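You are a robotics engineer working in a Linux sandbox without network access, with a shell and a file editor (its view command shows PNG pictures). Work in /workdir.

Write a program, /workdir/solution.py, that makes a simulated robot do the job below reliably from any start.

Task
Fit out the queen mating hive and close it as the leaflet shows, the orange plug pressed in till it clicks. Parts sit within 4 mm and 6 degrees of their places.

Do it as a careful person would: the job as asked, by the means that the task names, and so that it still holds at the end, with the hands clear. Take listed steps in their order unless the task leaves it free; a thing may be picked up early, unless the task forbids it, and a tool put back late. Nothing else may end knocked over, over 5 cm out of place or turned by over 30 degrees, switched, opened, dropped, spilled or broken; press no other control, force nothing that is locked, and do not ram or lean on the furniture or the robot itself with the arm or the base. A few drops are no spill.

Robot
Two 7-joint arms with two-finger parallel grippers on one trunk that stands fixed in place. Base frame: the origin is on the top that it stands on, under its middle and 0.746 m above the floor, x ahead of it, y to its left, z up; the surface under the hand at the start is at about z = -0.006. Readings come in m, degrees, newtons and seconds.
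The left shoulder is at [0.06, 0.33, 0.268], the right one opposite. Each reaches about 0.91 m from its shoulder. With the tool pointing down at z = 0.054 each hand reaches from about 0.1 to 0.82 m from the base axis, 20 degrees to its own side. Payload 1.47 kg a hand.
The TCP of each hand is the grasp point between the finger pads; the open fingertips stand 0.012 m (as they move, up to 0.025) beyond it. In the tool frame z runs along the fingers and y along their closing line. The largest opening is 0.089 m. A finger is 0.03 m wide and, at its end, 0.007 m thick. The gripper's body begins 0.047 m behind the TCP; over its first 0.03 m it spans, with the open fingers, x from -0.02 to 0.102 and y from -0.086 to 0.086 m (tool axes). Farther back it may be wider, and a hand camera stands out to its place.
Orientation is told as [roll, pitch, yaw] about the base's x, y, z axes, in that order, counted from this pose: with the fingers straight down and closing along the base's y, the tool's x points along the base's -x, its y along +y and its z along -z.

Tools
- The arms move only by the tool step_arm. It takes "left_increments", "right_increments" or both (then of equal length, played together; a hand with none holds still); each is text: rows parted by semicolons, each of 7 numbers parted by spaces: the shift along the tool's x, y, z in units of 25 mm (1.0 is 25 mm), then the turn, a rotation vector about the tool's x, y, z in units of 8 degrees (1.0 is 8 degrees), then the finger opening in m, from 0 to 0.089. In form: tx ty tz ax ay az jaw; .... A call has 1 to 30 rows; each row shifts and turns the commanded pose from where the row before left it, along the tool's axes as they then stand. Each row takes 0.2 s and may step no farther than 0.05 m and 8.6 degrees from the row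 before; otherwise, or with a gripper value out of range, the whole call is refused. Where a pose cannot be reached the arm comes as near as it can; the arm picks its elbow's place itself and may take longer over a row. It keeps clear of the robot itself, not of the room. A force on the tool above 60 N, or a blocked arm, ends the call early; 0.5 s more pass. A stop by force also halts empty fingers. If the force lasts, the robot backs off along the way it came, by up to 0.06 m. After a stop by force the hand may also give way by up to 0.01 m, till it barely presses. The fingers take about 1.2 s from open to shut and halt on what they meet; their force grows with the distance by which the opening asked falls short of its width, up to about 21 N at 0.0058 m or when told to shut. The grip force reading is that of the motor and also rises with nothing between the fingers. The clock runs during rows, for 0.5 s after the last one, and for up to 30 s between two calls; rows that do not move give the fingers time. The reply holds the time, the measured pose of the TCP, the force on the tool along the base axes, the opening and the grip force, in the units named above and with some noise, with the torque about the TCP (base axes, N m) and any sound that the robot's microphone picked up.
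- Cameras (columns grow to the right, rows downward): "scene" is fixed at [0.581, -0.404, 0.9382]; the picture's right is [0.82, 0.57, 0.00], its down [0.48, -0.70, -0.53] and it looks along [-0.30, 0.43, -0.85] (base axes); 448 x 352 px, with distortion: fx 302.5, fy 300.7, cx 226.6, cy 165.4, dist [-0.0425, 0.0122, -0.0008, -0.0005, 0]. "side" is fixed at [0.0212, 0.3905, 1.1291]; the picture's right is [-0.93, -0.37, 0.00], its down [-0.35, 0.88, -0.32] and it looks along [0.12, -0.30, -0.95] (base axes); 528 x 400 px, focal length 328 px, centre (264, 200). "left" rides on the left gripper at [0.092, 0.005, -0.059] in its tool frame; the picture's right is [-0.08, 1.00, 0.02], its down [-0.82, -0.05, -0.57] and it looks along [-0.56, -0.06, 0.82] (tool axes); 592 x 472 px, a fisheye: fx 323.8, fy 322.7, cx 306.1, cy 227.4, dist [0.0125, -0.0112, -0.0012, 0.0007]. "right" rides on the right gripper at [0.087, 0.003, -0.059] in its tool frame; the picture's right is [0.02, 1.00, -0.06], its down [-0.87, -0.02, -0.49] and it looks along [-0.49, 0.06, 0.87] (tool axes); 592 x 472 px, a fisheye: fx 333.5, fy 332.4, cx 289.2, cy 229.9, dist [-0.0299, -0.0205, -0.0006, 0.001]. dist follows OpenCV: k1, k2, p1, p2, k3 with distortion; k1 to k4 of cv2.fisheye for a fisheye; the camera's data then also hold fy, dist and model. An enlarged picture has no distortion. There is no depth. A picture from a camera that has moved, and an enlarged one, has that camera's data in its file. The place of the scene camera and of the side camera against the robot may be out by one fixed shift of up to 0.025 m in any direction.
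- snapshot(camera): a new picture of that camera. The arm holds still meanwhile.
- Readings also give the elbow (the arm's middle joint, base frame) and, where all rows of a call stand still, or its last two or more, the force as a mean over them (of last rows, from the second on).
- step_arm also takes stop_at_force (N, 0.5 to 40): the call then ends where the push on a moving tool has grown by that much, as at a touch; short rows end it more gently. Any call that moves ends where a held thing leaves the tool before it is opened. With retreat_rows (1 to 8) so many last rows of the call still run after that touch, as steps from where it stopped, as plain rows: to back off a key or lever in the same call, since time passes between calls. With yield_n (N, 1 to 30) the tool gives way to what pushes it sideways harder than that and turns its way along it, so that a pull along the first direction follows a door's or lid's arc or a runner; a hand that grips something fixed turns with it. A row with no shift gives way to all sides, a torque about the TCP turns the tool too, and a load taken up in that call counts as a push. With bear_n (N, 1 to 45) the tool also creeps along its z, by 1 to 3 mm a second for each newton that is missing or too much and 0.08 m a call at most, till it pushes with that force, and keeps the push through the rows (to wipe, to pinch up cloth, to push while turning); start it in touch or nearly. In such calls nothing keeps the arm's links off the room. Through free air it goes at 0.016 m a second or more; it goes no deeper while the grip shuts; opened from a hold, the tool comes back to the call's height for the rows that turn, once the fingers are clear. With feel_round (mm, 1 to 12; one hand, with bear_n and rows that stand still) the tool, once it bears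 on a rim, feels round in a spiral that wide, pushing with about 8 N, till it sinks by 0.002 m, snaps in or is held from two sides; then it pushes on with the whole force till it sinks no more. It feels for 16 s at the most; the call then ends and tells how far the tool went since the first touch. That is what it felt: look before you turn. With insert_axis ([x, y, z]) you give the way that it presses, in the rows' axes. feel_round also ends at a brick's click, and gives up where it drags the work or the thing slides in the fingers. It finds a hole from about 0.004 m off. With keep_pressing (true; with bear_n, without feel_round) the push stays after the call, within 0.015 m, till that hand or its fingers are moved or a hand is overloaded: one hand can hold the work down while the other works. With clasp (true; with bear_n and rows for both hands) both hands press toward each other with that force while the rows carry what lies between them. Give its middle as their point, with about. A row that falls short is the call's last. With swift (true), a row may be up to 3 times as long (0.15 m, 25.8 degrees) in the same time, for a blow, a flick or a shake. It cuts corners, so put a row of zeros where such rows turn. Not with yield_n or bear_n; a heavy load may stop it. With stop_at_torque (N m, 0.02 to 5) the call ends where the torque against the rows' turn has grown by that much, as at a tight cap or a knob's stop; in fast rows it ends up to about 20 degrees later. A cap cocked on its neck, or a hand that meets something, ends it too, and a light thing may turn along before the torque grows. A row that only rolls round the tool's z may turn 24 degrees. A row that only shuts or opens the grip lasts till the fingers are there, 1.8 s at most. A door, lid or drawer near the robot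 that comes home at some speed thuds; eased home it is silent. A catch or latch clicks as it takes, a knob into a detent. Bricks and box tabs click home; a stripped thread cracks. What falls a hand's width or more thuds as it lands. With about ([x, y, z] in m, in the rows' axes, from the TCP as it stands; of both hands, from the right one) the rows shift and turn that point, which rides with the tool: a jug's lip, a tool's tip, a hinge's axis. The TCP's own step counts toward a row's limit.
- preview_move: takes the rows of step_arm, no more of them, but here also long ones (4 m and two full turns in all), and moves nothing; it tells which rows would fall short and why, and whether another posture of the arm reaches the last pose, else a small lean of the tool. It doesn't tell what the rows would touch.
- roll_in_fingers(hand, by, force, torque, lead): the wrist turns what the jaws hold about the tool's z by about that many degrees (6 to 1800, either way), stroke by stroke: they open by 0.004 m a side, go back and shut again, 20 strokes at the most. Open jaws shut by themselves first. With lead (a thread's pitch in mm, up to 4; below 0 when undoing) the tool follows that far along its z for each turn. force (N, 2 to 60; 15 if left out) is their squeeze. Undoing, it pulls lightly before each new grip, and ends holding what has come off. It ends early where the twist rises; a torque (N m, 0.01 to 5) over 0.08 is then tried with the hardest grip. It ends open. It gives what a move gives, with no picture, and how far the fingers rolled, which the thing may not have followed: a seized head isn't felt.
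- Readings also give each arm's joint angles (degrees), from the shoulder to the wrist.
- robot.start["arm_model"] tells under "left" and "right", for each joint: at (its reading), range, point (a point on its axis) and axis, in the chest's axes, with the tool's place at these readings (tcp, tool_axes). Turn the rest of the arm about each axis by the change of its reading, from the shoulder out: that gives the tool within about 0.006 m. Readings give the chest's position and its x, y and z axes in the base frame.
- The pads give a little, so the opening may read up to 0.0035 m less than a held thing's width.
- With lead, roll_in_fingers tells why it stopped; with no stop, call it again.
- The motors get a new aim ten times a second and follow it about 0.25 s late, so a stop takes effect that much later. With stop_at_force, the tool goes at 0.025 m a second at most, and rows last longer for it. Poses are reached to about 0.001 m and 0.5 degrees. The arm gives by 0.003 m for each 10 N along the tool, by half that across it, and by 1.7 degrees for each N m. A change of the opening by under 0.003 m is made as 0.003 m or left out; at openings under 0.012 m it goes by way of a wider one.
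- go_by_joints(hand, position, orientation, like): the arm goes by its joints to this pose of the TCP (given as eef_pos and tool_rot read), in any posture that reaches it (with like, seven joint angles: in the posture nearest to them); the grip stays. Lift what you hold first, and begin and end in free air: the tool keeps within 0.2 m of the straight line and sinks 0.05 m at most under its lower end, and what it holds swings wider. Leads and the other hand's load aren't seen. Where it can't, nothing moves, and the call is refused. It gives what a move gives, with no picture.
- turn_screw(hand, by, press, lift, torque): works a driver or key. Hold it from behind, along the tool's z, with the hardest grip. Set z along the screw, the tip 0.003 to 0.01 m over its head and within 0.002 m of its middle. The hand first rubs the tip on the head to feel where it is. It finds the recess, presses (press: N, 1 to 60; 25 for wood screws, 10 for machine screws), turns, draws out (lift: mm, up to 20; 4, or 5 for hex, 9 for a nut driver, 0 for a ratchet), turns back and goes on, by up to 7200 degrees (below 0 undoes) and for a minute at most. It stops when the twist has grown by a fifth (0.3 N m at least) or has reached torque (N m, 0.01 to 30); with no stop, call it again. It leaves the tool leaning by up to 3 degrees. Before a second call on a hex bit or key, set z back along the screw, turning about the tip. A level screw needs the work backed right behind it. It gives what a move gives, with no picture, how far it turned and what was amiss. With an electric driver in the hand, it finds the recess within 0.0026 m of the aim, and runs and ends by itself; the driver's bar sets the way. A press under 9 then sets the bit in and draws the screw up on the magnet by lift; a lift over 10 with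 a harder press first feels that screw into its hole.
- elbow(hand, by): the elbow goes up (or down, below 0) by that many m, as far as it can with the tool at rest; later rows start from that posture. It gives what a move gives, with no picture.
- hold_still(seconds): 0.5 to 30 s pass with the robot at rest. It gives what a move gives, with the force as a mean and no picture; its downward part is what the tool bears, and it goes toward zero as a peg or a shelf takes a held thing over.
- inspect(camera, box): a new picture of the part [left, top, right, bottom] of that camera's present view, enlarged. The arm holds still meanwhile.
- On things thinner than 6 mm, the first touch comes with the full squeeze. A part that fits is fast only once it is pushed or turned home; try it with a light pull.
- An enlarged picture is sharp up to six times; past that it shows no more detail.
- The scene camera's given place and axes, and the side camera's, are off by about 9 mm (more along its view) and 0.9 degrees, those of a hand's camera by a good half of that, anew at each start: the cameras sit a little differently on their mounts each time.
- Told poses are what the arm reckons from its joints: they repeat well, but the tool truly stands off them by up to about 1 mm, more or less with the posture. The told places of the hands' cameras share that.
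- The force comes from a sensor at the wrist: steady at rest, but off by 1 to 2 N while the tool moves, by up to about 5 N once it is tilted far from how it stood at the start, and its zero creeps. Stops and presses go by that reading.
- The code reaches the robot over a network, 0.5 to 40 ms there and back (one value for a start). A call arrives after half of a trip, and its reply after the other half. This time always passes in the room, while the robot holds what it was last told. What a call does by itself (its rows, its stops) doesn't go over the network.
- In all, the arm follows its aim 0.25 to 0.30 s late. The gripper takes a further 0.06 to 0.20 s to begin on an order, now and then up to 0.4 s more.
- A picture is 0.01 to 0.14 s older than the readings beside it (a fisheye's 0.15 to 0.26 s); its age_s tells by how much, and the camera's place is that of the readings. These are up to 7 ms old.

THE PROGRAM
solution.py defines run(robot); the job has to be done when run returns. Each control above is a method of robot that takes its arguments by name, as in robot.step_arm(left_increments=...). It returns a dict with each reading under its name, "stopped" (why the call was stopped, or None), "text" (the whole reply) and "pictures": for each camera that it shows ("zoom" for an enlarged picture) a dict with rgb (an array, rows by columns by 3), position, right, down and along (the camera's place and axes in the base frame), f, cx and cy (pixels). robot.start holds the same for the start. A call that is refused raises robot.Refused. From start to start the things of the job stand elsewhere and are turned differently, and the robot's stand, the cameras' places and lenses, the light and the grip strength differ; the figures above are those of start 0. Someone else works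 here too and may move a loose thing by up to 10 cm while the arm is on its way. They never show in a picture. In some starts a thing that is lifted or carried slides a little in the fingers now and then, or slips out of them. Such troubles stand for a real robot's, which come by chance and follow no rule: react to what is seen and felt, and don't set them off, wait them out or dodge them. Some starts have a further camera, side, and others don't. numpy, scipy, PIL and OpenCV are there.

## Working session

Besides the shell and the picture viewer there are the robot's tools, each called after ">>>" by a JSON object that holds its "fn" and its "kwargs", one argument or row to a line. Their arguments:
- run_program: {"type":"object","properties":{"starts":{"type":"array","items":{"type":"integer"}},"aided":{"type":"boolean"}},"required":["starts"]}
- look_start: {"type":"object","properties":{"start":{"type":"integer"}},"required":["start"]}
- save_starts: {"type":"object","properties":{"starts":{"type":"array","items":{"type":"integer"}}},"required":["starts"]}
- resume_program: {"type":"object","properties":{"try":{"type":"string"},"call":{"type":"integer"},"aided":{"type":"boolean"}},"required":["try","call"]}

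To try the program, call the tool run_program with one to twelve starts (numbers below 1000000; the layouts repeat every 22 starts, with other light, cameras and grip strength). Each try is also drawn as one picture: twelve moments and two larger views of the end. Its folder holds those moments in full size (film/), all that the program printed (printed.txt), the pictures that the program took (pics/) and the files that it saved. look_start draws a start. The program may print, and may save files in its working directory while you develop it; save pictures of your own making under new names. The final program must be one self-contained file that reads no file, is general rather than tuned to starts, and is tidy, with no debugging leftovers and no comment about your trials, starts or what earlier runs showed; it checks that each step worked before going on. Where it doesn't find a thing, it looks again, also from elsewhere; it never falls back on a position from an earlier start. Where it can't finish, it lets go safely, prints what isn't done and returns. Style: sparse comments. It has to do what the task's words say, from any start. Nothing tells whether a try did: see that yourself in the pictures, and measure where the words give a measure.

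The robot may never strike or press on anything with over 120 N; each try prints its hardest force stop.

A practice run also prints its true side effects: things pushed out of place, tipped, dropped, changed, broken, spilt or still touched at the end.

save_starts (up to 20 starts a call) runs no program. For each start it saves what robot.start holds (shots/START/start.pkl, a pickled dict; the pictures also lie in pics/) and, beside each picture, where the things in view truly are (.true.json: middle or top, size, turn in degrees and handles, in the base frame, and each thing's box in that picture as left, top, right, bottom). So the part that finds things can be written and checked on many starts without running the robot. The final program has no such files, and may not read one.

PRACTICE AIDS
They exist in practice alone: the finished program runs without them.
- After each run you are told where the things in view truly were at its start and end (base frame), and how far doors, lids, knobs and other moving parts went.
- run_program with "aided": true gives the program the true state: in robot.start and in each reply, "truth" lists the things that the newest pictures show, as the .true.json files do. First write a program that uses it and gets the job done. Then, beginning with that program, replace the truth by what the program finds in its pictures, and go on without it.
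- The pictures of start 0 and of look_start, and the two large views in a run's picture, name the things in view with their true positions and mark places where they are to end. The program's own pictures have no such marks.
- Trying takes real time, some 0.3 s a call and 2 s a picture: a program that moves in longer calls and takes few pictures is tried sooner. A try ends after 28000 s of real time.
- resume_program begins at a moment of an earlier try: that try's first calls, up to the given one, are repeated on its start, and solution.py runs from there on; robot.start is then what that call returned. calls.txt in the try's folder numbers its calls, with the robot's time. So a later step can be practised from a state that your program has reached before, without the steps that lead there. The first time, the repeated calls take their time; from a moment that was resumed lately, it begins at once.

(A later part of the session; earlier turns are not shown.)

```bash
cd /workdir && cat src/d_arm.py src/e_bench.py
```

```text
# ---------------------------------------------------------------- arms

UPPER_ARM = np.array([0.0525, 0.0, 0.293])
FOREARM = np.array([-0.0775, 0.0, 0.3425])
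HAND = np.array([-0.076, 0.0, 0.2469])
FLANGE = np.diag([-1.0, -1.0, 1.0])
WIDEST = 0.089
OPEN = 0.06
PARKED = np.array([-55.0, -15, 0, 100, 0, 95, 0])


def hinge(axis, angle):
    i, j = (axis + 1) % 3, (axis + 2) % 3
    matrix = np.zeros(np.shape(angle) + (3, 3))
    matrix[..., axis, axis] = 1
    matrix[..., i, i] = matrix[..., j, j] = np.cos(angle)
    matrix[..., j, i] = np.sin(angle)
    matrix[..., i, j] = -np.sin(angle)
    return matrix


def fingertip(gap):
    """How far the fingertips stand beyond the TCP."""
    return np.sqrt(0.055 ** 2 - (gap / 2 - 0.009) ** 2) - 0.030


def gripper_balls(pose, gap):
    """The hand as balls (x, y, z, radius)."""
    tip, half = fingertip(gap) / MM, gap / 2 / MM
    side = [(x, half + 3.5, tip - z, 3.5) for x in (-12, -4, 4, 12) for z in (3.2, 9, 15, 22, 30)]
    side += [(0, half + 7, tip - 17, 7), (0, half + 8, tip - 42, 10), (0, 36 + 0.7 * half, -44, 15),
             (0, 24, -70, 27), (0, 18, -110, 34)]
    middle = [(-34, 0, -98, 24), (89, 3, -68, 24), (55, 0, -100, 12), (0, 0, -150, 42), (0, 0, -195, 45),
              (0, 0, -245, 48)]
    balls = np.array(side + [(x, -y, z, r) for x, y, z, r in side] + middle) * MM
    return np.column_stack([carry(pose, balls[:, :3]), balls[:, 3]])


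def rod(start, end, radius, count):
    return np.column_stack([np.linspace(start, end, count), np.full(count, radius)])


def ball_gap(some, others):
    return (norm(some[:, None, :3] - others[:, :3]) - some[:, None, 3] - others[:, 3]).min()


class Arm:
    def __init__(self, robot, side, readings):
        self.robot, self.side, self.readings = robot, side, readings
        model = robot.start["arm_model"][side]
        self.shoulder = np.add(model["point"][1], robot.start["chest position"])
        self.limits = np.array(model["range"])
        self.signs = np.array([-1, 1, -1, 1, -1, 1, -1]) if side == "left" else np.ones(7)
        self.jaw = min(self.gap, WIDEST)
        self.camera = Camera(robot.start["pictures"][side], self.pose)
        self.other = self.held = self.load = self.grip = None
        self.shunned, self.clicks = [], 0

    @property
    def pose(self):
        pose = shift(*self.readings[self.side + "_eef_pos"])
        pose[:3, :3] = Rotation.from_euler("xyz", self.readings[self.side + "_tool_rot"], degrees=True).as_matrix()
        return pose @ FINGERS_DOWN

    @property
    def joints(self):
        return np.array(self.readings[self.side + "_joint angles"])

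    @property
    def force(self):
        return np.array(self.readings[self.side + "_contact_force"])

    @property
    def torque(self):
        return np.array(self.readings[self.side + "_wrist_torque"])

    @property
    def gap(self):
        return self.readings[self.side + "_finger_gap"]

    @property
    def squeeze(self):
        return self.readings[self.side + "_grip_force"]

    def links(self, joints):
        q = np.radians(joints * self.signs)
        upper = hinge(2, q[0]) @ hinge(1, q[1]) @ hinge(2, q[2])
        fore = upper @ hinge(1, q[3])
        hand = fore @ hinge(2, q[4]) @ hinge(1, q[5])
        elbow = self.shoulder + upper @ UPPER_ARM
        wrist = elbow + fore @ FOREARM
        pose = shift(*wrist + hand @ HAND)
        pose[:3, :3] = hand @ hinge(2, q[6]) @ FLANGE
        return elbow, wrist - 0.23 * fore[:, 2], wrist, pose

    def postures(self, pose):
        """All joint angles that reach the pose, by a sweep of the last joint; the easiest come first."""
        q7 = np.radians(np.arange(-170, 170.1, 0.5))
        hand = pose[:3, :3] @ FLANGE @ hinge(2, -q7)
        wrist = pose[:3, 3] - self.shoulder - hand @ HAND
        bend = (norm(wrist) ** 2 - UPPER_ARM @ UPPER_ARM - FOREARM @ FOREARM) / (2 * norm(UPPER_ARM) * norm(FOREARM))
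        q7, hand, wrist, bend = (a[np.abs(bend) < 0.97] for a in (q7, hand, wrist, bend))
        q4 = np.arccos(bend) + np.arctan2(*UPPER_ARM[::2]) - np.arctan2(*FOREARM[::2])
        v, w = hinge(1, -q4) @ UPPER_ARM + FOREARM, np.einsum("nji,nj->ni", hand, wrist)
        found = []
        for wrist_way, shoulder_way in itertools.product((1, -1), repeat=2):
            with np.errstate(invalid="ignore"):
                q6 = wrist_way * np.arccos(v[:, 2] / norm(w[:, ::2])) - np.arctan2(w[:, 0], w[:, 2])
                q5 = np.arctan2(0, v[:, 0]) - np.arctan2(w[:, 1], np.cos(q6) * w[:, 0] + np.sin(q6) * w[:, 2])
                upper = shoulder_way * hand @ hinge(1, -q6) @ hinge(2, -q5) @ hinge(1, -q4)
                q2 = shoulder_way * np.arccos(shoulder_way * upper[:, 2, 2])
            q1, q3 = np.arctan2(upper[:, 1, 2], upper[:, 0, 2]), np.arctan2(upper[:, 2, 1], -upper[:, 2, 0])
            found.append(np.column_stack([q1, q2, q3, q4, q5, q6, q7]))
        found = (np.degrees(np.vstack(found)) * self.signs + 180) % 360 - 180
        room = np.minimum(found - self.limits[:, 0], self.limits[:, 1] - found).min(1)
        found = found[room > 4]
        return found[np.argsort(self.strain(found))]

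    def strain(self, joints):
        room = np.minimum(joints - self.limits[:, 0], self.limits[:, 1] - joints)
        return (joints / 60) ** 2 @ [0.02, 0, 1, 0, 0.3, 0, 0] + np.exp(-room / 8).sum(-1)

    def balls(self, joints, gap, load=None):
        """The hand with its load, and the rest of the arm."""
        elbow, crook, wrist, pose = self.links(joints)
        hand = gripper_balls(pose, gap)
        if load:
            hand = np.vstack([hand, np.pad(carry(pose, load.outline()), ((0, 0), (0, 1)))])
        return hand, np.vstack([rod(self.shoulder, elbow, 0.07, 5), rod(crook, wrist, 0.055, 5)])

    def own_room(self, joints, gap, load=None, beside=PARKED):
        """The least gap to the robot's own parts, with the other arm's joints as given."""
        hand, arm = self.balls(joints, gap, load)
        foot = rod(self.shoulder * [1, 1, 0], self.shoulder, 0.065, 8)
        rest = np.vstack([foot * [1, -1, 1, 2.3], rod(self.other.shoulder, self.other.links(beside)[0], 0.15, 4),
                          *self.other.balls(beside, self.other.gap), rod((-0.02, 0, 0), (-0.08, 0, 0.6), 0.035, 12)])
        return min(ball_gap(np.vstack([hand, arm[-1:]]), np.vstack([foot, arm[:3]])),
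                   ball_gap(np.vstack([hand, arm]), rest))

    def room(self, joints, gap, things, load=None):
        """The gap to each of the things."""
        balls = np.vstack(self.balls(joints, gap, load))
        return np.array([(thing.distance(balls[:, :3]) - balls[:, 3]).min() for thing in things])

    def posture(self, pose, gap=0.03, beside=PARKED):
        options = self.postures(pose)
        for joints in options[[i for i in (0, 8, 20, 40, 80, 160) if i < len(options)]]:
            shunned = any(np.abs(joints - other)[:6].max() < 12 for other in self.shunned)
            if not shunned and self.own_room(joints, gap, beside=beside) > 0.004:
                return joints
        return None

    def call(self, control, **arguments):
        try:
            reply = getattr(self.robot, control)(**arguments)
        except self.robot.Refused as refusal:
            raise NoWay(f"{control} was refused: {refusal}") from None
        self.readings.update(reply)
        self.clicks += bool(re.search("heard.*(snap|click)", reply["text"]))
        if self.load and (self.gap < 0.002 or "left the tool" in (reply["stopped"] or "")):
            part = self.held
            part.pose, part.host, self.held, self.load = self.pose @ self.load.pose, None, None, None
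            raise Lost(part, "slipped out of the fingers")
        return reply

    def look(self, target, radius):
        """A picture from the hand's camera, enlarged round the target where that shows more."""
        self.wait(0.5)
        point = carry(inv(self.pose @ self.camera.mount), target)
        half = max(50, np.arctan(radius / norm(point)) * self.camera.lens["f"])
        if half > 210:
            picture = self.call("snapshot", camera=self.side)["pictures"][self.side]
        else:
            middle = np.clip(project(self.camera.lens, point), half, self.camera.size - 1 - half)
            box = [int(edge) for edge in (*middle - half, *middle + half)]
            picture = self.call("inspect", camera=self.side, box=box)["pictures"]["zoom"]
        balls = [balls for arm in (self, self.other) for balls in arm.balls(arm.joints, arm.gap)]
        return View(self.camera, picture, np.vstack(balls))

    def rows(self, target, step):
        start = self.pose
        way, rotation = target[:3, 3] - start[:3, 3], rotvec(inv(start) @ target)
        count = int(max(1, np.ceil(norm(way) / step), np.ceil(norm(rotation) / 8)))
        return [" ".join(f"{value:.5f}" for value in (*way @ between(start, target, i / count)[:3, :3] / count / 0.025,
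                                                      *rotation / count / 8, self.jaw)) for i in range(count)]

    def move(self, target, step, **guard):
        rows = self.rows(target, step)
        for i in range(0, len(rows), 30):
            reply = self.call("step_arm", **{self.side + "_increments": "; ".join(rows[i:i + 30])}, **guard)
            if reply["stopped"]:
                return reply["stopped"]
        return None

    def line(self, target, step=0.04):
        if stopped := self.move(target, step):
            raise Failed(stopped)

    def feel(self, target, force, step):
        """Moves gently in a straight line; tells whether a touch ended it early."""
        return bool(self.move(target, step, stop_at_force=force))

    def rise(self, height, step):
        self.line(shift(z=height) @ self.pose, step)

    def settle(self, target):
        for _ in range(3):
            miss = inv(self.pose) @ target
            size = max(norm(miss[:3, 3]) / MM, norm(rotvec(miss)))
            if size < 0.5:
                break
            self.line(between(self.pose, target, 1 - 0.3 / size))

    def set_jaw(self, opening):
        self.jaw = float(np.clip(opening, 0, WIDEST))
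        self.line(self.pose)

    def wait(self, seconds):
        self.call("hold_still", seconds=seconds)

    def weigh(self, seconds=0.5):
        self.wait(seconds)
        return self.force

    def drawn_in(self, joints):
        """A high, folded posture that faces the same way as the given one."""
        pose = self.links(joints)[3]
        facing = heading(pose[:3, 3] - self.shoulder)
        return np.array([np.clip(facing, -165, 165) * self.signs[0], -22, 0, 105, 0, 97, joints[6]])

    def swing(self, goal):
        count = 1 + int((np.abs(goal - self.joints) / [80, 60, 60, 90, 90, 90, 400]).max())
        for joints in np.linspace(self.joints, goal, count + 1)[1:]:
            pose = self.links(joints)[3]
            angles = Rotation.from_matrix((pose @ FINGERS_DOWN)[:3, :3]).as_euler("xyz", degrees=True)
            reply = self.call("go_by_joints", hand=self.side, position=pose[:3, 3].tolist(),
                              orientation=angles.tolist(), like=joints.tolist())
            if reply["stopped"]:
                raise Failed(reply["stopped"])

    def travel(self, goal, things):
        """Goes through free air to the goal's joint angles, by the most direct route that is clear."""
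        def clearance(joints):
            return np.append(self.room(joints, self.gap, things, self.load),
                             self.own_room(joints, self.gap, self.load, self.other.joints) + 0.015)

        needed = np.minimum(np.minimum(clearance(self.joints), clearance(goal)) - 0.003, 0.025)
        for draws_in in ((0, 0), (1, 0), (0, 1), (1, 1)):
            ends = self.joints, goal
            route = [self.joints, *map(self.drawn_in, itertools.compress(ends, draws_in)), goal]
            if all((clearance(joints) > needed).all() for a, b in zip(route, route[1:])
                   for joints in np.linspace(a, b, 3 + int(np.abs(b - a).max() / 6))):
                with suppress(NoWay):
                    for joints in route[1:]:
                        self.swing(joints)
                    return
        self.shunned.append(goal)
        raise NoWay(f"the {self.side} arm has no clear way")

    def park(self, things):
        goal = np.append(PARKED[:6], np.clip(self.joints[6], -150, 150))
        if np.abs(goal - self.joints).max() > 10:
            self.travel(goal, things)

    def vantage(self, target, distance, yaw, tilt, things, beside=PARKED):
        """Joint angles that show the target to the camera, from as near to the asked side as the arm reaches."""
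        facing = heading(target - self.shoulder)
        aim = carry(self.camera.mount, unit(np.array([0, -0.2, 1])) * distance)
        for outward, swing in itertools.product((0, 15, -15, 30, 45), (0, -25, 25, -50, 50)):
            pose = (shift(*target) @ turn(z=facing) @ turn(y=-outward) @ turn(z=yaw + swing) @ turn(y=tilt)
                    @ FINGERS_DOWN @ shift(*-aim))
            joints = self.posture(pose, self.gap, beside)
            if (joints is not None and self.strain(joints) < 2
                    and self.own_room(joints, self.gap, self.load, beside) > 0.02
                    and self.room(joints, self.gap, things, self.load).min() > 0.03):
                return joints
        return None
# ---------------------------------------------------------------- what is on the table

SEEN, SURE = 0.22, 0.36
PLAIN = {BOX: 0.34, STAND: 0.34, FEEDER: 0.3, FLOAT: 0.24, EXCLUDER: 0.3, FRAME: 0.3, LID: 0.35, CROWN: 0.35,
         PLUG: 0.3, ROOF: 0.35, BLOCK: 0.3}
ON_TABLE = (8, 8, 0, 0, 0, 6, 1, 1)
ANYHOW = (6, 6, 6, 4, 4, 4)
ANY_SIZE = (8, 8, 0, 0, 0, 3, 4.5, 4.5, 4.5)
FALLEN = {FEEDER: [(0, 90), (90, 0), (0, 180)], FLOAT: [(0, 99)], EXCLUDER: [(0, 88)], FRAME: [(0, 88)]}


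class Bench:
    """The two arms, and what they have seen of the things on the table."""

    def __init__(self, robot):
        readings = dict(robot.start)
        self.arms = left, right = [Arm(robot, side, readings) for side in ("left", "right")]
        left.other, right.other = right, left
        self.things, self.furniture = [], [Thing("all that is unseen", UNSEEN, shift())]
        self.table = self.ground = self.box = self.stand = None
        self.asides = itertools.cycle((0, 18, -18))

    @property
    def level(self):
        return self.table.pose[2, 3] if self.table else 0.0

    def others(self, thing):
        return [other for other in self.things if other is not thing]

    def obstacles(self, *but):
        return [thing for thing in self.things if thing.host not in self.arms and thing not in but] + self.furniture

    def no_go(self):
        """The obstacles, and the whole layer in which things may stand."""
        return self.obstacles() + [Thing("layer", TABLE, shift(z=self.level + 0.125))]

    def park(self, arm):
        try:
            arm.park(self.no_go())
        except NoWay:
            arm.other.park(self.no_go())
            arm.park(self.no_go())

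    def send(self, arm, joints):
        self.park(arm.other)
        arm.travel(joints, self.no_go())

    def views(self, arm, target, radius, sides):
        """Pictures of the target from those of the sides (distance, yaw, tilt) that the arm gets to."""
        for side in sides:
            joints = arm.vantage(target, *side, self.no_go())
            if joints is not None:
                with suppress(NoWay):
                    self.send(arm, joints)
                    yield arm.look(target, radius)

    def overview(self):
        """Pictures of the whole table, each time from other spots."""
        aside, spots = next(self.asides), ((-60, 0.26), (-18, 0.46), (22, 0.5), (58, 0.3))
        targets = [(arm, arm.shoulder * [1, 1, 0] + turn(z=(inward + aside) * arm.signs[0])[:3, 0] * reach)
                   for arm in self.arms for inward, reach in spots]
        return [view for arm, target in targets for view in self.views(arm, target, 1, [(0.55, 180, 20)])]

    def close_ups(self, target, radius, count=3):
        distance = max(0.3, 1.7 * radius)
        sides = [(distance, yaw, tilt) for yaw, tilt in ((100, 5), (180, 40), (260, 5), (180, -5), (20, 20))]
        arms = sorted(self.arms, key=lambda arm: (bool(arm.load), norm(arm.shoulder - target)))
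        return list(itertools.islice((view for arm in arms for view in self.views(arm, target, radius, sides)), count))

    def onlooker(self, arm, held):
        """Brings the free arm to where it sees the box and, from the side, what the other one holds over it."""
        target, things = self.box.world((0, 0, 150)), self.no_go() + [held]
        side = (heading(arm.other.pose[:3, 1]) - heading(target - arm.shoulder) + 90) % 180 - 90
        ways = (0.7 * side, -30), (0.7 * side + 180, 65), (0, -30), (180, 65), (90, 0), (270, 0)
        for (yaw, tilt), distance in itertools.product(ways, (0.4, 0.5, 0.6, 0.75)):
            joints = arm.vantage(target, distance, yaw, tilt, things, arm.other.joints)
            if joints is not None:
                with suppress(NoWay):
                    return arm.travel(joints, things)

    def register(self, view):
        """Shifts a view so that it agrees with the others on where the box is."""
        seen = fit(self.box, [view], (4, 4, 4), self.others(self.box))
        if seen.score > SEEN:
            view.told = self.box.pose @ inv(seen.pose) @ view.told

    @contextmanager
    def imagining(self, thing, pose):
        true = thing.pose, thing.host
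        thing.pose, thing.host = pose, None
        yield
        thing.pose, thing.host = true

    def update(self, thing, pose):
        """Takes on a new pose of the thing; what it bears goes along."""
        change = pose @ inv(thing.pose)
        for other in self.things:
            if thing in (other, other.host):
                other.pose = squared(change @ other.pose)

    def track(self, thing, views, spread, frame=None, least=SEEN):
        seen = fit(thing, views, spread, self.others(thing), frame)
        if seen.score > least:
            self.update(thing, seen.pose)
        return seen.score > least

    def candidates(self, plan, thing, fallen=False):
        """Where the thing may be lying on the table, the likeliest place first."""
        rivals, found = self.rivals(thing), []
        if thing.shape is BOX:
            found = search(plan, thing, rivals, count=3)
        elif thing.shape is STAND:
            for looks, scale in ((FULL_STAND, 1), (STAND, 0.97), (STAND, 1.02)):
                found += search(plan, Thing(thing.name, STAND, thing.pose, scale), rivals, ANY_SIZE, count=4, looks=looks)
        else:
            for rest in [(0, 90), (0, 75)] if thing.shape is PLUG else [(0, 0)] + fallen * FALLEN.get(thing.shape, []):
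                laid = thing.put(shift(z=self.level - thing.put(turn(*rest)).bottom) @ turn(*rest))
                found += search(plan, laid, rivals, (5, 5, 0, 0, 0, 8), (0, 360 if any(rest) else 180),
                                6 if thing.radius > 0.07 else 14)
        return sorted(found, key=lambda seen: -seen.score)

    def rivals(self, thing):
        return [other for other in self.obstacles(thing) if other.host is not thing and other.shape is not TABLE]

    def confirmed(self, thing, candidates):
        """Takes a close look at the likeliest places, and settles on the best if it bears the thing out."""
        looked = []
        for guess in candidates:
            if len(looked) < 3 and all(seen.score < SURE and norm(guess.middle - seen.middle) > 0.01 for seen in looked):
                views = self.close_ups(guess.middle, guess.radius + 0.03)
                looked.append(fit(guess, views, ON_TABLE, self.rivals(thing)))
        best = max(looked, key=lambda seen: seen.score, default=None)
        if best is None or best.score < SEEN:
            return False
        self.update(thing, best.pose)
        thing.host = None
        return True

    def look_round(self, thing):
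        """Pictures of the place where the thing was last; the things that stand there are brought up to date."""
        spot = thing.middle * [1, 1, 0] + (self.level + 0.08) * UP
        views = self.close_ups(spot, 0.21, 5)
        for other in self.others(thing):
            if other.host in (None, self.stand) and other.distance(spot) < 0.1:
                if not self.track(other, views, ON_TABLE, least=PLAIN[other.shape]) and other is thing.host:
                    self.seek(other)
                    return thing.middle, self.close_ups(thing.middle, 0.21, 5)
        return spot, views

    def rummage(self, thing, host, seat):
        """Looks for a part, lying anyhow, round where it was last; tells whether it was found."""
        spot, views = self.look_round(thing)
        cloud = Plan(views, spot - 0.22, spot + 0.22, 0.002).cloud(self.level + np.arange(0, 0.23, 0.002))
        cloud = cloud[np.min([other.distance(cloud) for other in self.obstacles(thing)], 0) > 0.004]
        guesses = map(thing.put, [thing.pose, thing.home, host.pose @ seat, *poses_in(cloud, thing)])
        found = [fit(guess, views, ANYHOW, self.others(thing)) for guess in guesses]
        best = max((seen for seen in found if not any(overlap(seen, other, 0.004) for other in self.obstacles(thing))),
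                   key=lambda seen: seen.score, default=None)
        if best is None or best.score < PLAIN[thing.shape]:
            return False
        thing.pose, thing.host = best.pose, None
        for bearer in self.box, self.stand:
            if (np.abs(bearer.local(thing.middle)[:2]) < (115, 55)).all():
                thing.host = bearer
        return True

    def seek(self, thing):
        """Finds a thing on the table again: near where it was, or else anywhere."""
        plan = Plan(self.close_ups(thing.middle, 0.25), thing.middle - 0.3, thing.middle + 0.3, 0.002)
        if not self.confirmed(thing, self.candidates(plan, thing, True)[:1]):
            self.seek_everywhere(thing)

    def seek_everywhere(self, thing):
        if not self.confirmed(thing, self.candidates(Plan(self.overview(), *TABLE_AREA, 0.002), thing, True)):
            raise Lost(thing, "is nowhere to be seen")

    def add(self, plan, name, shape):
        unplaced = Thing(name, shape, shift(z=self.level), self.box.scale)
        found = self.candidates(plan, unplaced)
        thing = found[0] if found else unplaced
        if thing.score < SURE and not self.confirmed(thing, found):
            self.seek_everywhere(thing)
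        self.things.append(thing)
        return thing

    def add_easel(self, plan):
        def behind_box(guess):
            return guess.middle[0] > self.box.middle[0] + 0.1

        leaflet = Thing("leaflet", LEAFLET, shift(z=self.level + 0.136) @ turn(x=60))
        for seen in search(plan, leaflet, self.things, (15, 40, 8, 0, 0, 3, 6, 6), (-120, -60), 8, behind_box)[:1]:
            foot = shift(z=self.level - seen.pose[2, 3]) @ seen.pose @ turn(x=-60)
            self.furniture.append(Thing("leaflet", EASEL, foot, seen.scale[0]))

    def add_hanging(self, radius):
        """Looks for the top bars of the excluder and the frames in the stand; tells whether all were found."""
        def hangs(bar):
            return (np.abs(stand.local(bar.middle)[:2]) < (119, 9)).all()

        stand, scale = self.stand, self.box.scale[0]
        views = self.close_ups(stand.world((0, 0, 100)), radius)
        seen = fit(stand, views, ANY_SIZE)
        stand.pose, stand.scale = seen.pose, seen.scale
        plan, bars = Plan(views, stand.middle - 0.17, stand.middle + 0.17, 0.0015), []
        for (name, shape), top in itertools.product((("excluder", EXCLUDER), ("frame", FRAME)), (8, 17)):
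            bar = Thing(name, Shape(shape.blocks[:2]), stand.at(z=100) @ shift(z=(top - shape.height * scale) * MM), scale)
            bars += [(seen, shape) for seen in search(plan, bar, [stand], (3, 3, 7, 2, 2, 3), (-22, 23), 8, hangs)]
        missing, hanging = [EXCLUDER] + 4 * [FRAME], []
        for bar, shape in sorted(bars, key=lambda found: -found[0].score):
            if shape in missing and bar.score > SEEN and all(norm(bar.middle - part.middle) > 0.014 for part in hanging):
                missing.remove(shape)
                hanging.append(Thing(bar.name, shape, bar.pose, scale))
                hanging[-1].host, hanging[-1].score = stand, bar.score
        if not missing:
            self.things += hanging
        return not missing

    def survey(self):
        for arm in sorted(self.arms, key=lambda arm: arm.pose[1, 3] * arm.signs[0]):
            self.park(arm)
        views = self.overview()
        box = find_box(views)
        sides = (0.3, 20, 30), (0.36, 100, 0), (0.28, 180, 45), (0.26, 180, -10), (0.24, 270, 18)
        self.box = calibrate(box, [view for arm in self.arms[::-1]
                                   for view in self.views(arm, box.world((0, 0, 110)), 0.17, sides)])
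        self.table = Thing("table", TABLE, shift(z=self.box.pose[2, 3]))
        self.things, self.furniture = [self.box], [self.table]
        coarse, fine = Plan(views, *TABLE_AREA, 0.004), Plan(views, *TABLE_AREA, 0.002)
        self.add_easel(coarse)
        self.add(coarse, "roof", ROOF)
        self.stand = self.add(coarse, "stand", STAND)
        for name, shape in (("crown board", CROWN), ("lid", LID), ("feeder", FEEDER), ("float", FLOAT),
                            ("float", FLOAT), ("plug", PLUG)):
            self.add(fine, name, shape)
        with suppress(Failed):
            self.add(fine, "plug block", BLOCK)
        if not any(self.add_hanging(radius) for radius in (0.18, 0.21, 0.25)):
            raise Failed("the frames and the excluder are not all to be seen in the stand")
        borne = [arm.shoulder for arm in self.arms] + [thing.outline() for thing in self.things]
        self.ground = cv2.convexHull(np.vstack(borne)[:, :2].astype(np.float32))
        for arm in self.arms:
            self.furniture.append(Thing("arm's foot", FOOT, shift(*arm.shoulder[:2], self.level)))
            arm.set_jaw(OPEN)
```

```bash
cd /workdir && cat src/f_plan.py src/h_job.py
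```

```text
# ---------------------------------------------------------------- choosing how to take a part

Handle = namedtuple("Handle", "spots yaws width depths spin tilts", defaults=[1.5, (0, 15, -15, 30, -30, 45, 60)])
Grip = namedtuple("Grip", "cost pose width spot spin")
Station = namedtuple("Station", "cost arm pose joints hover helper pull giver", defaults=(None, 0, None))
Move = namedtuple("Move", "cost arm grip start host seat drop end")

# Where the fingers go, in mm: onto a spot from its +z, closing along its y once that is turned by one of the yaws.
# Spin is how many degrees the handle may roll between the pads.
HANDLES = {
    FEEDER: [Handle([shift(z=103)], (0, 180), 8, (24, 16), 1.5)],
    FLOAT: [Handle([shift(z=96)], range(0, 360, 90), 12, (16, 12), 15)],
    EXCLUDER: [Handle([shift(0, y, 101) for y in (0, 30, -30)], (90, 270), 10, (9, 5), 1.5)],
    FRAME: [Handle([shift(0, y, 95) for y in (0, 30, -30)], (90, 270), 20, (9, 5), 1.5)],
    LID: [Handle([shift(z=30)], range(0, 360, 45), 19.6, (17,), 10)],
    CROWN: [Handle([shift(x, 0, 30) for x in (42, -42)], (90, 270), 19.6, (17,), 10)],
    PLUG: [Handle([turn(z=roll) @ shift(-11, 0, 44) @ turn(y=-90) for roll in (0, 20, -20)], (0, 180), 22, (20, 13), 0),
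           Handle([shift(z=45)], range(0, 360, 90), 22, (14,), 0)],
    ROOF: [Handle([shift(z=82)], (0, 180), 20, (17,), 1)],
}


def from_side(x, y, z, rolls=(0, 180)):
    return [turn(z=roll) @ shift(x, side * y, z) @ turn(y=90) for roll in rolls for side in {1, -np.sign(y) or 1}]


# More places to take a part by, once it has fallen over.
EITHER_WAY = (0, 30, -30, 45, -45)
FALLEN_HANDLES = {
    FEEDER: [Handle(from_side(22.4, 0, 113.5), (0, 180), 8, (20,), tilts=[0]),
             Handle([*from_side(55.2, 0, 45, (90, 270)), turn(y=180) @ turn(z=90)], (0, 180), 50.6, (20,), tilts=EITHER_WAY)],
    FLOAT: [Handle(from_side(6, 0, 32, range(0, 360, 30)), (0, 180), 12, (15,), tilts=EITHER_WAY)],
    EXCLUDER: [Handle(from_side(5, 72.5, 98), (90, 270), 6, (8,), tilts=[0]),
               Handle(from_side(56, 0, 40, (90, 270)), (0, 180), 4, (15,), tilts=EITHER_WAY)],
    FRAME: [Handle(from_side(10, 31, 88), (90, 270), 14, (5,), tilts=(0, 15, -15, 30, -30)),
            Handle([*from_side(52, 0, 35, (90, 270)), turn(y=180) @ turn(z=90)], (0, 180), 16, (12,), tilts=EITHER_WAY)],
    LID: [Handle([turn(y=180)], (90, 270), 68, (12,), tilts=EITHER_WAY)],
}
PAD, PLAY = 0.015, 0.008
STAND_WEIGHT, HOLD_DOWN, HARDEST_PULL = 4.5, 35, 12


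def tilted(tilt, gap):
    """The TCP of a hand that leans round its closing line, with the pads' lower corner near the origin."""
    corner = PAD * np.sin(np.radians(tilt))
    return shift(x=-corner, z=abs(corner)) @ turn(y=tilt) @ FINGERS_DOWN @ shift(z=-fingertip(gap))


def grips(part):
    """Poses of the TCP in the part's axes."""
    scale, fallen = part.scale[0] * MM, bool(lean(part.pose) > 20)
    for spots, yaws, width, depths, spin, tilts in HANDLES[part.shape] + fallen * FALLEN_HANDLES.get(part.shape, []):
        for spot, yaw, tilt, depth in itertools.product(spots, yaws, tilts, depths):
            place = shift(*spot[:3, 3] * (scale - 1)) @ spot @ turn(z=yaw) @ shift(z=-depth * scale)
            pose = place @ tilted(tilt, width * scale)
            cost = abs(spot[1, 3]) / 30 + 3 * (1 - depth / depths[0]) + sum(np.allclose(pose, miss) for miss in part.missed)
            yield Grip(cost, pose, width * scale, place, spin)


def release_gap(grip):
    return max(grip.width + 0.004, 0.014)


def backed(pose, distance):
    """The TCP's pose drawn back and up, in the plane of the pads."""
    return pose @ shift(*(pose[2, :3] * [1, 0, 1] - UP) * distance / 2)


def slant(pose):
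    return lean(pose @ FINGERS_DOWN)


def hand_fits(pose, gap, things):
    balls = np.vstack([gripper_balls(backed(pose, distance), gap) for distance in (0, 0.015, 0.04)])
    return all((thing.distance(balls[:, :3]) > 1.1 * balls[:, 3]).all() for thing in things)


def station(bench, arm, pose, gap, things, part=None, giver=None):
    """How the arm stands with the hand at the pose and lifted clear above it, and at what cost; or None."""
    beside = giver.end.joints if giver else PARKED
    joints = arm.posture(pose, beside=beside)
    if joints is None or pose[2, 0] < -0.55 or arm.room(joints, gap, things).min() < -0.001:
        return None
    crowding = 8 * np.exp(-arm.own_room(joints, gap, beside=beside) / 0.02) if giver else 0
    load, lowest = (part.put(inv(pose) @ part.pose), part.bottom) if part else (None, pose[2, 3] - 0.03)
    for height in (0.19, 0.165, 0.145, 0.12, 0.06):
        lifted = backed(pose, height - 0.04) if giver else shift(z=max(bench.level + height - lowest, 0.03)) @ pose
        hover = arm.posture(lifted, OPEN, beside)
        if hover is not None and arm.room(hover, OPEN, things, load).min() > 0.008:
            cost = max(arm.strain(joints), arm.strain(hover)) + 8 * (0.19 - height) + crowding
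            return Station(cost, arm, pose, joints, hover, giver=giver)
    return None


def stations(bench, pose, gap, things, part=None, giver=None):
    if not hand_fits(pose, gap, things + [part] if part else things):
        return []
    arms = [giver.arm.other] if giver else bench.arms
    return [found for arm in arms if (found := station(bench, arm, pose, gap, things, part, giver))]


def presses(bench, point, things):
    """The ways to set the shut fingertips on a point, the easiest first."""
    found = [press._replace(cost=press.cost + tilt / 40)
             for tilt, yaw in itertools.product((0, 20, 40, 55, 70), range(0, 360, 30))
             for press in stations(bench, shift(*point) @ turn(z=yaw) @ tilted(tilt, 0), 0, things)]
    return sorted(found, key=lambda press: press.cost)


def hold_downs(bench, part):
    """The ways to press on the stand's end boards or on its rails, out of the way that the part is to come up."""
    stand, things = bench.stand, bench.obstacles()
    things += [part.put(shift(z=z) @ part.pose @ turn(z=yaw)) for z in (0.04, 0.11) for yaw in (-9, 9)]
    taken = sorted([-131, 131] + [stand.local(thing.middle)[0] for thing in bench.things if thing.host is stand])
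    spots = [*itertools.product((-131, 131), (-45, 0, 45)), *itertools.product(np.add(taken[1:], taken[:-1]) / 2, (-62, 62))]
    return [(np.array(spot), presses(bench, stand.world((*spot, 102)), things)) for spot in spots]


def steadied(stand, start, downs):
    """The station with a helper: the other hand holding the stand down where that allows the hardest pull."""
    def levers(spot):
        return np.append(STAND.high.max(0)[:2] - spot, STAND.high.max(0)[:2] + spot)

    def pull(spot, force=HOLD_DOWN):
        steadying = 0.85 * force * levers(spot) + STAND_WEIGHT * levers(0)
        return min(*steadying / levers(stand.local(start.pose[:3, 3])[:2]), HARDEST_PULL)

    options = [(2 * (HARDEST_PULL / pull(spot) - 1) + down.cost / 3, pull(spot), down)
               for spot, ways in downs for down in ways if down.arm is not start.arm]
    for cost, allowed, down in sorted(options, key=lambda option: option[0]):
        if all(start.arm.own_room(joints, OPEN, beside=down.joints) > 0.025 for joints in (start.joints, start.hover)):
            return start._replace(cost=start.cost + cost, helper=down, pull=allowed)
    return start._replace(cost=start.cost + 10, pull=pull(0, 0))


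def best_move(bench, part, host, seats, limit=np.inf, giver=None):
    """The easiest way to bring the part to one of the seats, which are poses in the host's axes; or None."""
    things, held = bench.obstacles(part), part.host in bench.arms
    choices = [part.host.grip._replace(pose=inv(part.host.load.pose))] if held else list(grips(part))
    downs = hold_downs(bench, part) if part.pinched and not giver else None

    @cache
    def starts(choice):
        if held:
            return [Station(0, part.host, None, None, None)]
        found = stations(bench, part.pose @ choices[choice].pose, choices[choice].width + PLAY, things, part, giver)
        return [steadied(bench.stand, start, downs) for start in found] if downs else found

    options = sorted((grip.cost + (slant(part.pose @ grip.pose) / 90) ** 2 + (slant(seat @ grip.pose) / 35) ** 2, i, j)
                     for i, grip in enumerate(choices) for j, seat in enumerate(seats)
                     if slant(part.pose @ grip.pose) < 70 and slant(seat @ grip.pose) < 65)
    best = None
    for cost, i, j in options:
        if cost + 0.1 > limit or not starts(i):
            continue
        grip, goal = choices[i], host.pose @ seats[j]
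        drops = (drop for drop in np.arange(20) * MM
                 if hand_fits(shift(z=drop) @ goal @ grip.pose, release_gap(grip), things))
        for drop, start in itertools.product(itertools.islice(drops, 1), starts(i)):
            placed = part.put(shift(z=drop) @ goal)
            if end := station(bench, start.arm, placed.pose @ grip.pose, grip.width, things, placed):
                total = cost + start.cost + end.cost + 0.6 * (drop / 0.006) ** 2
                if total < limit:
                    best, limit = Move(total, start.arm, grip, start, host, seats[j], drop, end), total
    return best


def free_seats(bench, part):
    """Poses in which the part rests on the emptiest spots of the table, in the table's axes."""
    spots = np.array([(x, y, 0.01) for x in np.arange(0.2, 0.56, 0.02) for y in np.arange(-0.55, 0.56, 0.02)
                      if cv2.pointPolygonTest(bench.ground, (x, y), True) > 0.07])
    room = np.min([thing.distance(spots) for thing in bench.rivals(part)], 0)
    resting = part if part.shape is PLUG else part.put(shift())
    centred = shift(*-resting.middle[:2], -resting.bottom) @ resting.pose
    for _ in range(8):
        spot = spots[room.argmax()]
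        if room.max() > part.radius + 0.01:
            yield from (shift(*spot[:2]) @ turn(z=yaw) @ centred for yaw in range(0, 360, 60))
        room[norm(spots - spot) < 0.12] = 0


def handover(bench, part, host, seats):
    """A move in which one hand picks the part up and holds it out, top first, for the other one to take."""
    best = None
    for facing, tilt, roll in itertools.product((90, -90, 125, -125), (35, 55), range(0, 360, 90)):
        offer = shift(0.38, 0, 0.26) @ turn(z=facing) @ turn(y=tilt) @ turn(z=roll) @ shift(z=-part.shape.height * MM)
        if giver := best_move(bench, part, bench.table, [offer]):
            with bench.imagining(part, bench.table.pose @ offer):
                move = best_move(bench, part, host, seats, best.cost - giver.cost if best else np.inf, giver)
            best = move._replace(cost=move.cost + giver.cost) if move else best
    return best


def plan_move(bench, part, host, seats):
    """A move to one of the seats or, where that is awkward, to a spot from which it will be easy."""
    best = best_move(bench, part, host, seats)
    awkward = not best or best.cost > 2.8 and part.host is None
    for seat in free_seats(bench, part) if awkward and part.shape not in HANGING else ():
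        with bench.imagining(part, bench.table.pose @ seat):
            second = best_move(bench, part, host, seats, min(3, best.cost - 1) if best else 3)
        if second and (first := best_move(bench, part, bench.table, [seat])):
            return first
    if move := best or handover(bench, part, host, seats):
        return move
    raise Lost(part, "cannot be gripped so that it gets to its place")
# ---------------------------------------------------------------- the job

# In mm: each part's place in its host, the heights over it to look from, and how far above it it may be let go.
# Symmetry is the turn after which the part is the same.
Step = namedtuple("Step", "name place stages slack symmetry host", defaults=(180, "box"))
STEPS = [
    Step("feeder", (75, 0, 12.8), (120,), 5),
    Step("float", (75, 28.2, 15.8), (116,), 5, 90),
    Step("float", (75, -28.2, 15.8), (116,), 5, 90),
    Step("excluder", (41, 0, 13), (120, 21), 4.5),
    *(Step("frame", (x, 0, 19), (114, 21), 4.5) for x in FRAME_X),
    Step("lid", (76.4, 0, 118), (11,), 3),
    Step("crown board", (-34.7, 0, 118), (13,), 3),
    Step("plug", (0, 0, -20), (32,), 10, 30, "crown board"),
    Step("roof", (0, 0, 100), (32,), 8),
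]


def find_again(bench, thing, host, seats):
    if thing is bench.box or not (thing.host in bench.arms or bench.rummage(thing, host, seats[0])):
        bench.seek(thing)
    thing.pinched &= thing.host is bench.stand


def press_plug(bench, plug):
    def clicked():
        return any(arm.clicks for arm in bench.arms)

    for down in presses(bench, plug.world((0, 0, PLUG.height)), bench.obstacles(plug))[:2]:
        with suppress(Failed):
            bear_down(bench, down, 10 if clicked() else 52, 0.05)
        back_off(bench)
        if clicked():
            return
    raise Lost(plug, "did not click")


def fit_part(bench, step):
    part = next(thing for thing in bench.things if thing.name == step.name and thing.host is not bench.box)
    host = next(thing for thing in bench.things if thing.name == step.host)
    place, stages, slack = (np.multiply(value, host.scale[0] * MM) for value in (step.place, step.stages, step.slack))
    seats = [shift(*place) @ turn(z=yaw) for yaw in range(0, 360, step.symmetry)]
    trouble = None
    for _ in range(12):
        try:
            if isinstance(trouble, Lost):
                find_again(bench, trouble.thing, host, seats)
            else:
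                move = plan_move(bench, part, host, seats)
                if part.host is not move.arm:
                    take(bench, part, move)
                put(bench, part, move, *((stages, slack) if move.host is host else ([0.01], 0.005)))
            if seated(part, host, seats):
                if part.shape is PLUG:
                    press_plug(bench, part)
                return
            trouble = None
        except Failed as failure:
            trouble = failure
            print(f"{step.name}: {trouble}")
            back_off(bench)
            if isinstance(trouble, Jammed):
                break
    raise Failed(f"the {step.name} could not be put in its place")


def clear_hands(bench):
    """Sets down whatever is still held, and parks the arms."""
    for part in [arm.held for arm in bench.arms if arm.held]:
        with suppress(Failed):
            put(bench, part, plan_move(bench, part, bench.table, list(free_seats(bench, part))), [0.01], 0.01)
    back_off(bench)
    for arm in bench.arms:
        with suppress(Failed):
            bench.park(arm)


def run(robot):
    bench, done = Bench(robot), 0
    try:
        bench.survey()
        for step in STEPS:
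            fit_part(bench, step)
            done += 1
    except Failed as trouble:
        print(f"Stopped: {trouble}. Not done: {', '.join(step.name for step in STEPS[done:])}.")
    clear_hands(bench)
```

```bash
cd /workdir && cat src/g_hand.py
```

```text
# ---------------------------------------------------------------- handling parts

DRIFT = (5, 5, 0, 0, 0, 2)
FREE_WEIGHT = 1.6
NECK = 0.079
GIVE = np.array([0.15, 0.15, 0.43]) * MM
NUDGES = [(0, 0, 0), (0, 1.3, 0), (0, -1.3, 0), (1.4, 0, 0.6), (-1.4, 0, 0.6), (-1.4, 0, -0.6), (1.4, 0, -0.6),
          (0, 2.5, 0), (0, -2.5, 0)]


def grasp(bench, arm, part, grip):
    """Goes down from above the part and shuts the fingers on it; gives the force reading of the empty hand."""
    part.missed.append(grip.pose)
    for jaw in (max(OPEN, grip.width + PLAY), grip.width + PLAY):
        if not bench.track(part, [arm.look(part.middle, part.radius + 0.02)], ANYHOW if part.host else ON_TABLE):
            raise Lost(part)
        arm.jaw, goal = jaw, part.pose @ grip.pose
        arm.line(backed(goal, 0.04), 0.02)
    if not arm.feel(goal, 4, 0.004):
        arm.settle(goal)
    unladen = arm.weigh()
    if norm((arm.pose - goal)[:3, 3]) < 0.0035:
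        arm.set_jaw(0)
    if abs(arm.gap - grip.width) > 0.004 or arm.gap < 0.002:
        arm.set_jaw(jaw)
        arm.line(backed(goal, 0.04), 0.01)
        raise Lost(part, "is not between the fingers")
    part.missed.pop()
    arm.held, arm.load, arm.grip = part, part.put(inv(arm.pose) @ part.pose), grip
    return unladen


def take(bench, part, move):
    arm, start, pull, giver = move.arm, move.start, move.start.pull, move.start.giver
    if giver:
        if part.host is not giver.arm:
            take(bench, part, giver)
        bench.send(giver.arm, giver.end.joints)
        part.pose = giver.arm.pose @ giver.arm.load.pose
    elif start.helper:
        pull *= min(1, bear_down(bench, start.helper, HOLD_DOWN, 0.024) / HOLD_DOWN)
    else:
        bench.park(arm.other)
    arm.travel(start.hover, bench.no_go() + [part])
    part.home = part.pose
    unladen = pull_free(bench, arm, part, move.grip, pull) if part.pinched else grasp(bench, arm, part, move.grip)
    if part.host is bench.stand and part.shape in HANGING:
        draw_out(bench, arm, part, unladen)
    part.host, part.pinched = arm, False
    if giver:
        let_go(giver.arm, 0.06)
        giver.arm.set_jaw(OPEN)
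    arm.feel(shift(z=0.015) @ arm.pose, 8, 0.004)
    arm.rise(arm.links(start.hover)[3][2, 3] - arm.pose[2, 3], 0.015)
    if start.helper:
        lift_clear(bench, arm.other)


def depth_in(stand, arm):
    """How deep the held part still is between the stand's rails."""
    arm.held.pose = arm.pose @ arm.load.pose
    return stand.at(z=100)[2, 3] - arm.held.bottom


def draw_out(bench, arm, part, unladen):
    """Lifts a part out of the stand. If the rails pinch just a frame's neck, the stand's weight strips them off."""
    def hangs_free(seconds):
        return (unladen - arm.weigh(seconds))[2] < (3 if part.pinched else 1) * FREE_WEIGHT

    step = 0.003
    while (depth := depth_in(bench.stand, arm)) > 0:
        arm.rise(step, 0.004)
        if hangs_free(0.5):
            step = min(2 * step, 0.024)
        elif not (part.shape is FRAME and depth > NECK * part.scale[2] and any(hangs_free(10) for _ in range(30))):
            arm.rise(-step, 0.002)
            part.pinched = True
            raise Failed(f"the {part.name} is pinched in the stand")


def pull_free(bench, arm, part, grip, pull):
    """Draws a pinched part up stroke by stroke, with a fresh grip for each, since it creeps out of the fingers."""
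    for _ in range(15):
        unladen = grasp(bench, arm, part, grip)
        if pull_steadily(bench, arm, np.clip(pull, 2.5, 0.6 * arm.squeeze), unladen):
            return unladen
        let_go(arm)
    raise Jammed(f"the {part.name} does not come out of the stand")


def pull_steadily(bench, arm, pull, unladen):
    """Keeps up an upward pull for one stroke, yielding to twist; tells whether the part came free."""
    course, begun, heights = arm.pose, arm.readings["clock"], []
    last_stroke = depth_in(bench.stand, arm) < 0.018
    while (depth_in(bench.stand, arm) > 0.012 or last_stroke) and (arm.readings["clock"] - begun) * pull < 5500:
        push, risen = arm.force - unladen, arm.pose[2, 3] - course[2, 3]
        if pull + push[2] > 0.7:
            course = about(course[:3, 3], turn(z=3 * np.trunc(arm.torque[2] / 0.6))) @ course
            arm.line(shift(*(push * GIVE)[:2], risen + 0.0015) @ course)
            if (unladen - arm.weigh(2))[2] < FREE_WEIGHT and risen > 0.004:
                return True
        else:
            arm.wait(10)
            heights.append(risen)
            if len(heights) > 15 and risen < heights[-16] + 0.001:
                raise Jammed(f"the {arm.held.name} sticks fast between the stand's rails")
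    return False


def bear_down(bench, down, force, reach):
    """Sets the shut fingers down and pushes on till the force is reached or something clicks; gives the force."""
    arm = down.arm
    bench.send(arm, down.hover)
    arm.set_jaw(0)
    arm.line(shift(z=0.012) @ down.pose, 0.01)
    unladen, clicks = arm.weigh(), arm.clicks
    if not arm.feel(shift(z=-0.012) @ down.pose, 4, 0.002):
        raise Failed("the fingers met nothing to press on")
    for _ in np.arange(0, reach, 0.0015):
        push = arm.force - unladen
        if push[2] > force or arm.clicks > clicks:
            break
        arm.line(shift(*(push * GIVE)[:2], -0.0015) @ arm.pose)
    return (arm.force - unladen)[2]


def let_go(arm, back=0.0):
    """Opens the fingers a little and slides them off, upward or straight back."""
    arm.held = arm.load = None
    arm.set_jaw(release_gap(arm.grip))
    arm.line(arm.pose @ (shift(z=-back) if back else shift(*arm.pose[2, :3] * [0.035, 0, 0.035])), 0.005)


def lift_clear(bench, arm):
    """Lets go of anything but a carried part, and lifts the hand over all that stands on the table."""
    if arm.jaw == 0 and arm.gap > 0.002 and not (arm.held and arm.held.host is arm):
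        let_go(arm)
    for _ in range(3):
        hand = arm.balls(arm.joints, arm.gap, arm.load)[0]
        lacking = bench.level + 0.17 - (hand[:, 2] - hand[:, 3]).min()
        if lacking > 0.003:
            arm.feel(shift(z=lacking) @ arm.pose, 6, 0.005)
    if not arm.load:
        arm.set_jaw(OPEN)


def back_off(bench):
    for arm in sorted(bench.arms, key=lambda arm: -arm.gap):
        with suppress(Failed):
            lift_clear(bench, arm)


def sight(bench, move, eyes):
    """Looks how the load sits in the fingers, and tells whether its host is in view too."""
    arm, part = move.arm, move.arm.held
    part.pose = arm.pose @ arm.load.pose
    views = [eye.look((move.host.pose @ move.seat)[:3, 3] * [1, 1, 0] + (bench.level + 0.13) * UP, 0.2) for eye in eyes]
    least = PLAIN[BOX] if move.host is bench.box else 0.27
    found = move.host is bench.table or any(bench.track(move.host, [view], DRIFT, least=least) for view in views)
    for view in views[1:]:
        bench.register(view)
    edge_on = part.shape in HANGING and len(eyes) == 1
    slide, swing = (1, 0.4) if edge_on else (6, 8)
    if bench.track(part, views, (slide, 1, slide, 1.5, swing, arm.grip.spin), part.pose @ arm.grip.spot):
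        arm.load = part.put(inv(arm.pose) @ part.pose)
    return found


def over_seat(move, height, nudge=NUDGES[0]):
    return shift(z=height) @ move.host.at(*nudge[:2]) @ move.seat @ turn(z=nudge[2]) @ inv(move.arm.load.pose)


def altitude(move):
    return move.arm.pose[2, 3] - over_seat(move, 0)[2, 3]


def lower(move, height, slack):
    """Lowers the load to this height over its seat. Where it catches on a rim, it is slid aside till it goes on."""
    caught = None
    for nudge in NUDGES:
        if caught:
            move.arm.line(over_seat(move, caught - 0.0007, nudge), 0.001)
        if not move.arm.feel(over_seat(move, height or -0.005, np.divide(nudge, 2)), 2.5, 0.0025):
            return height > 0
        if altitude(move) < max(slack, height + 0.0025):
            return True
        if not caught or altitude(move) < caught - 0.004:
            caught = altitude(move)
    return False


def put(bench, part, move, stages, slack):
    """Lowers the part into its seat, looking and correcting at each of the stages: heights over the seat."""
    def call_onlooker():
        if arm.other not in eyes and move.host is not bench.table:
            bench.onlooker(arm.other, part)
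            eyes.append(arm.other)

    arm, eyes = move.arm, [move.arm]
    bench.send(arm, move.end.hover)
    if not sight(bench, move, eyes):
        call_onlooker()
        if not sight(bench, move, eyes):
            raise Lost(bench.box)
    arm.line(over_seat(move, np.clip(altitude(move), stages[0], stages[0] + 0.025)), 0.015)
    arm.feel(over_seat(move, stages[0]), 4, 0.004)
    for stage, below in zip(stages, [*stages[1:], move.drop]):
        for _ in range(3):
            sight(bench, move, eyes)
            arm.settle(over_seat(move, stage))
            if lower(move, below, slack):
                break
            arm.line(over_seat(move, stage), 0.005)
            call_onlooker()
        else:
            raise Failed(f"the {part.name} does not go in")
    part.pose, part.host = move.host.pose @ move.seat, None if move.host is bench.table else bench.box
    let_go(arm)
    arm.jaw = OPEN
    arm.line(backed(arm.pose, 0.04), 0.02)
    if part.host:
        views = [eye.look(part.middle, part.radius + 0.04) for eye in eyes]
        bench.track(move.host, views, DRIFT)
        if not bench.track(part, views, (4, 4, 12, 4, 4, 4), least=PLAIN[part.shape]):
            raise Lost(part)


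def seated(part, host, seats):
    """Whether the part is in one of the seats; the plug stands proud till it is pressed."""
    proud = 0.011 if part.shape is PLUG else 0.003
    for seat in seats if part.host is (host.host or host) else ():
        place = part.put(host.pose @ seat)
        miss = part.middle - place.middle
        if norm(miss[:2]) < 0.0035 and miss[2] < proud and norm(rotvec(inv(place.pose) @ part.pose)) < 5:
            return True
    return False
```

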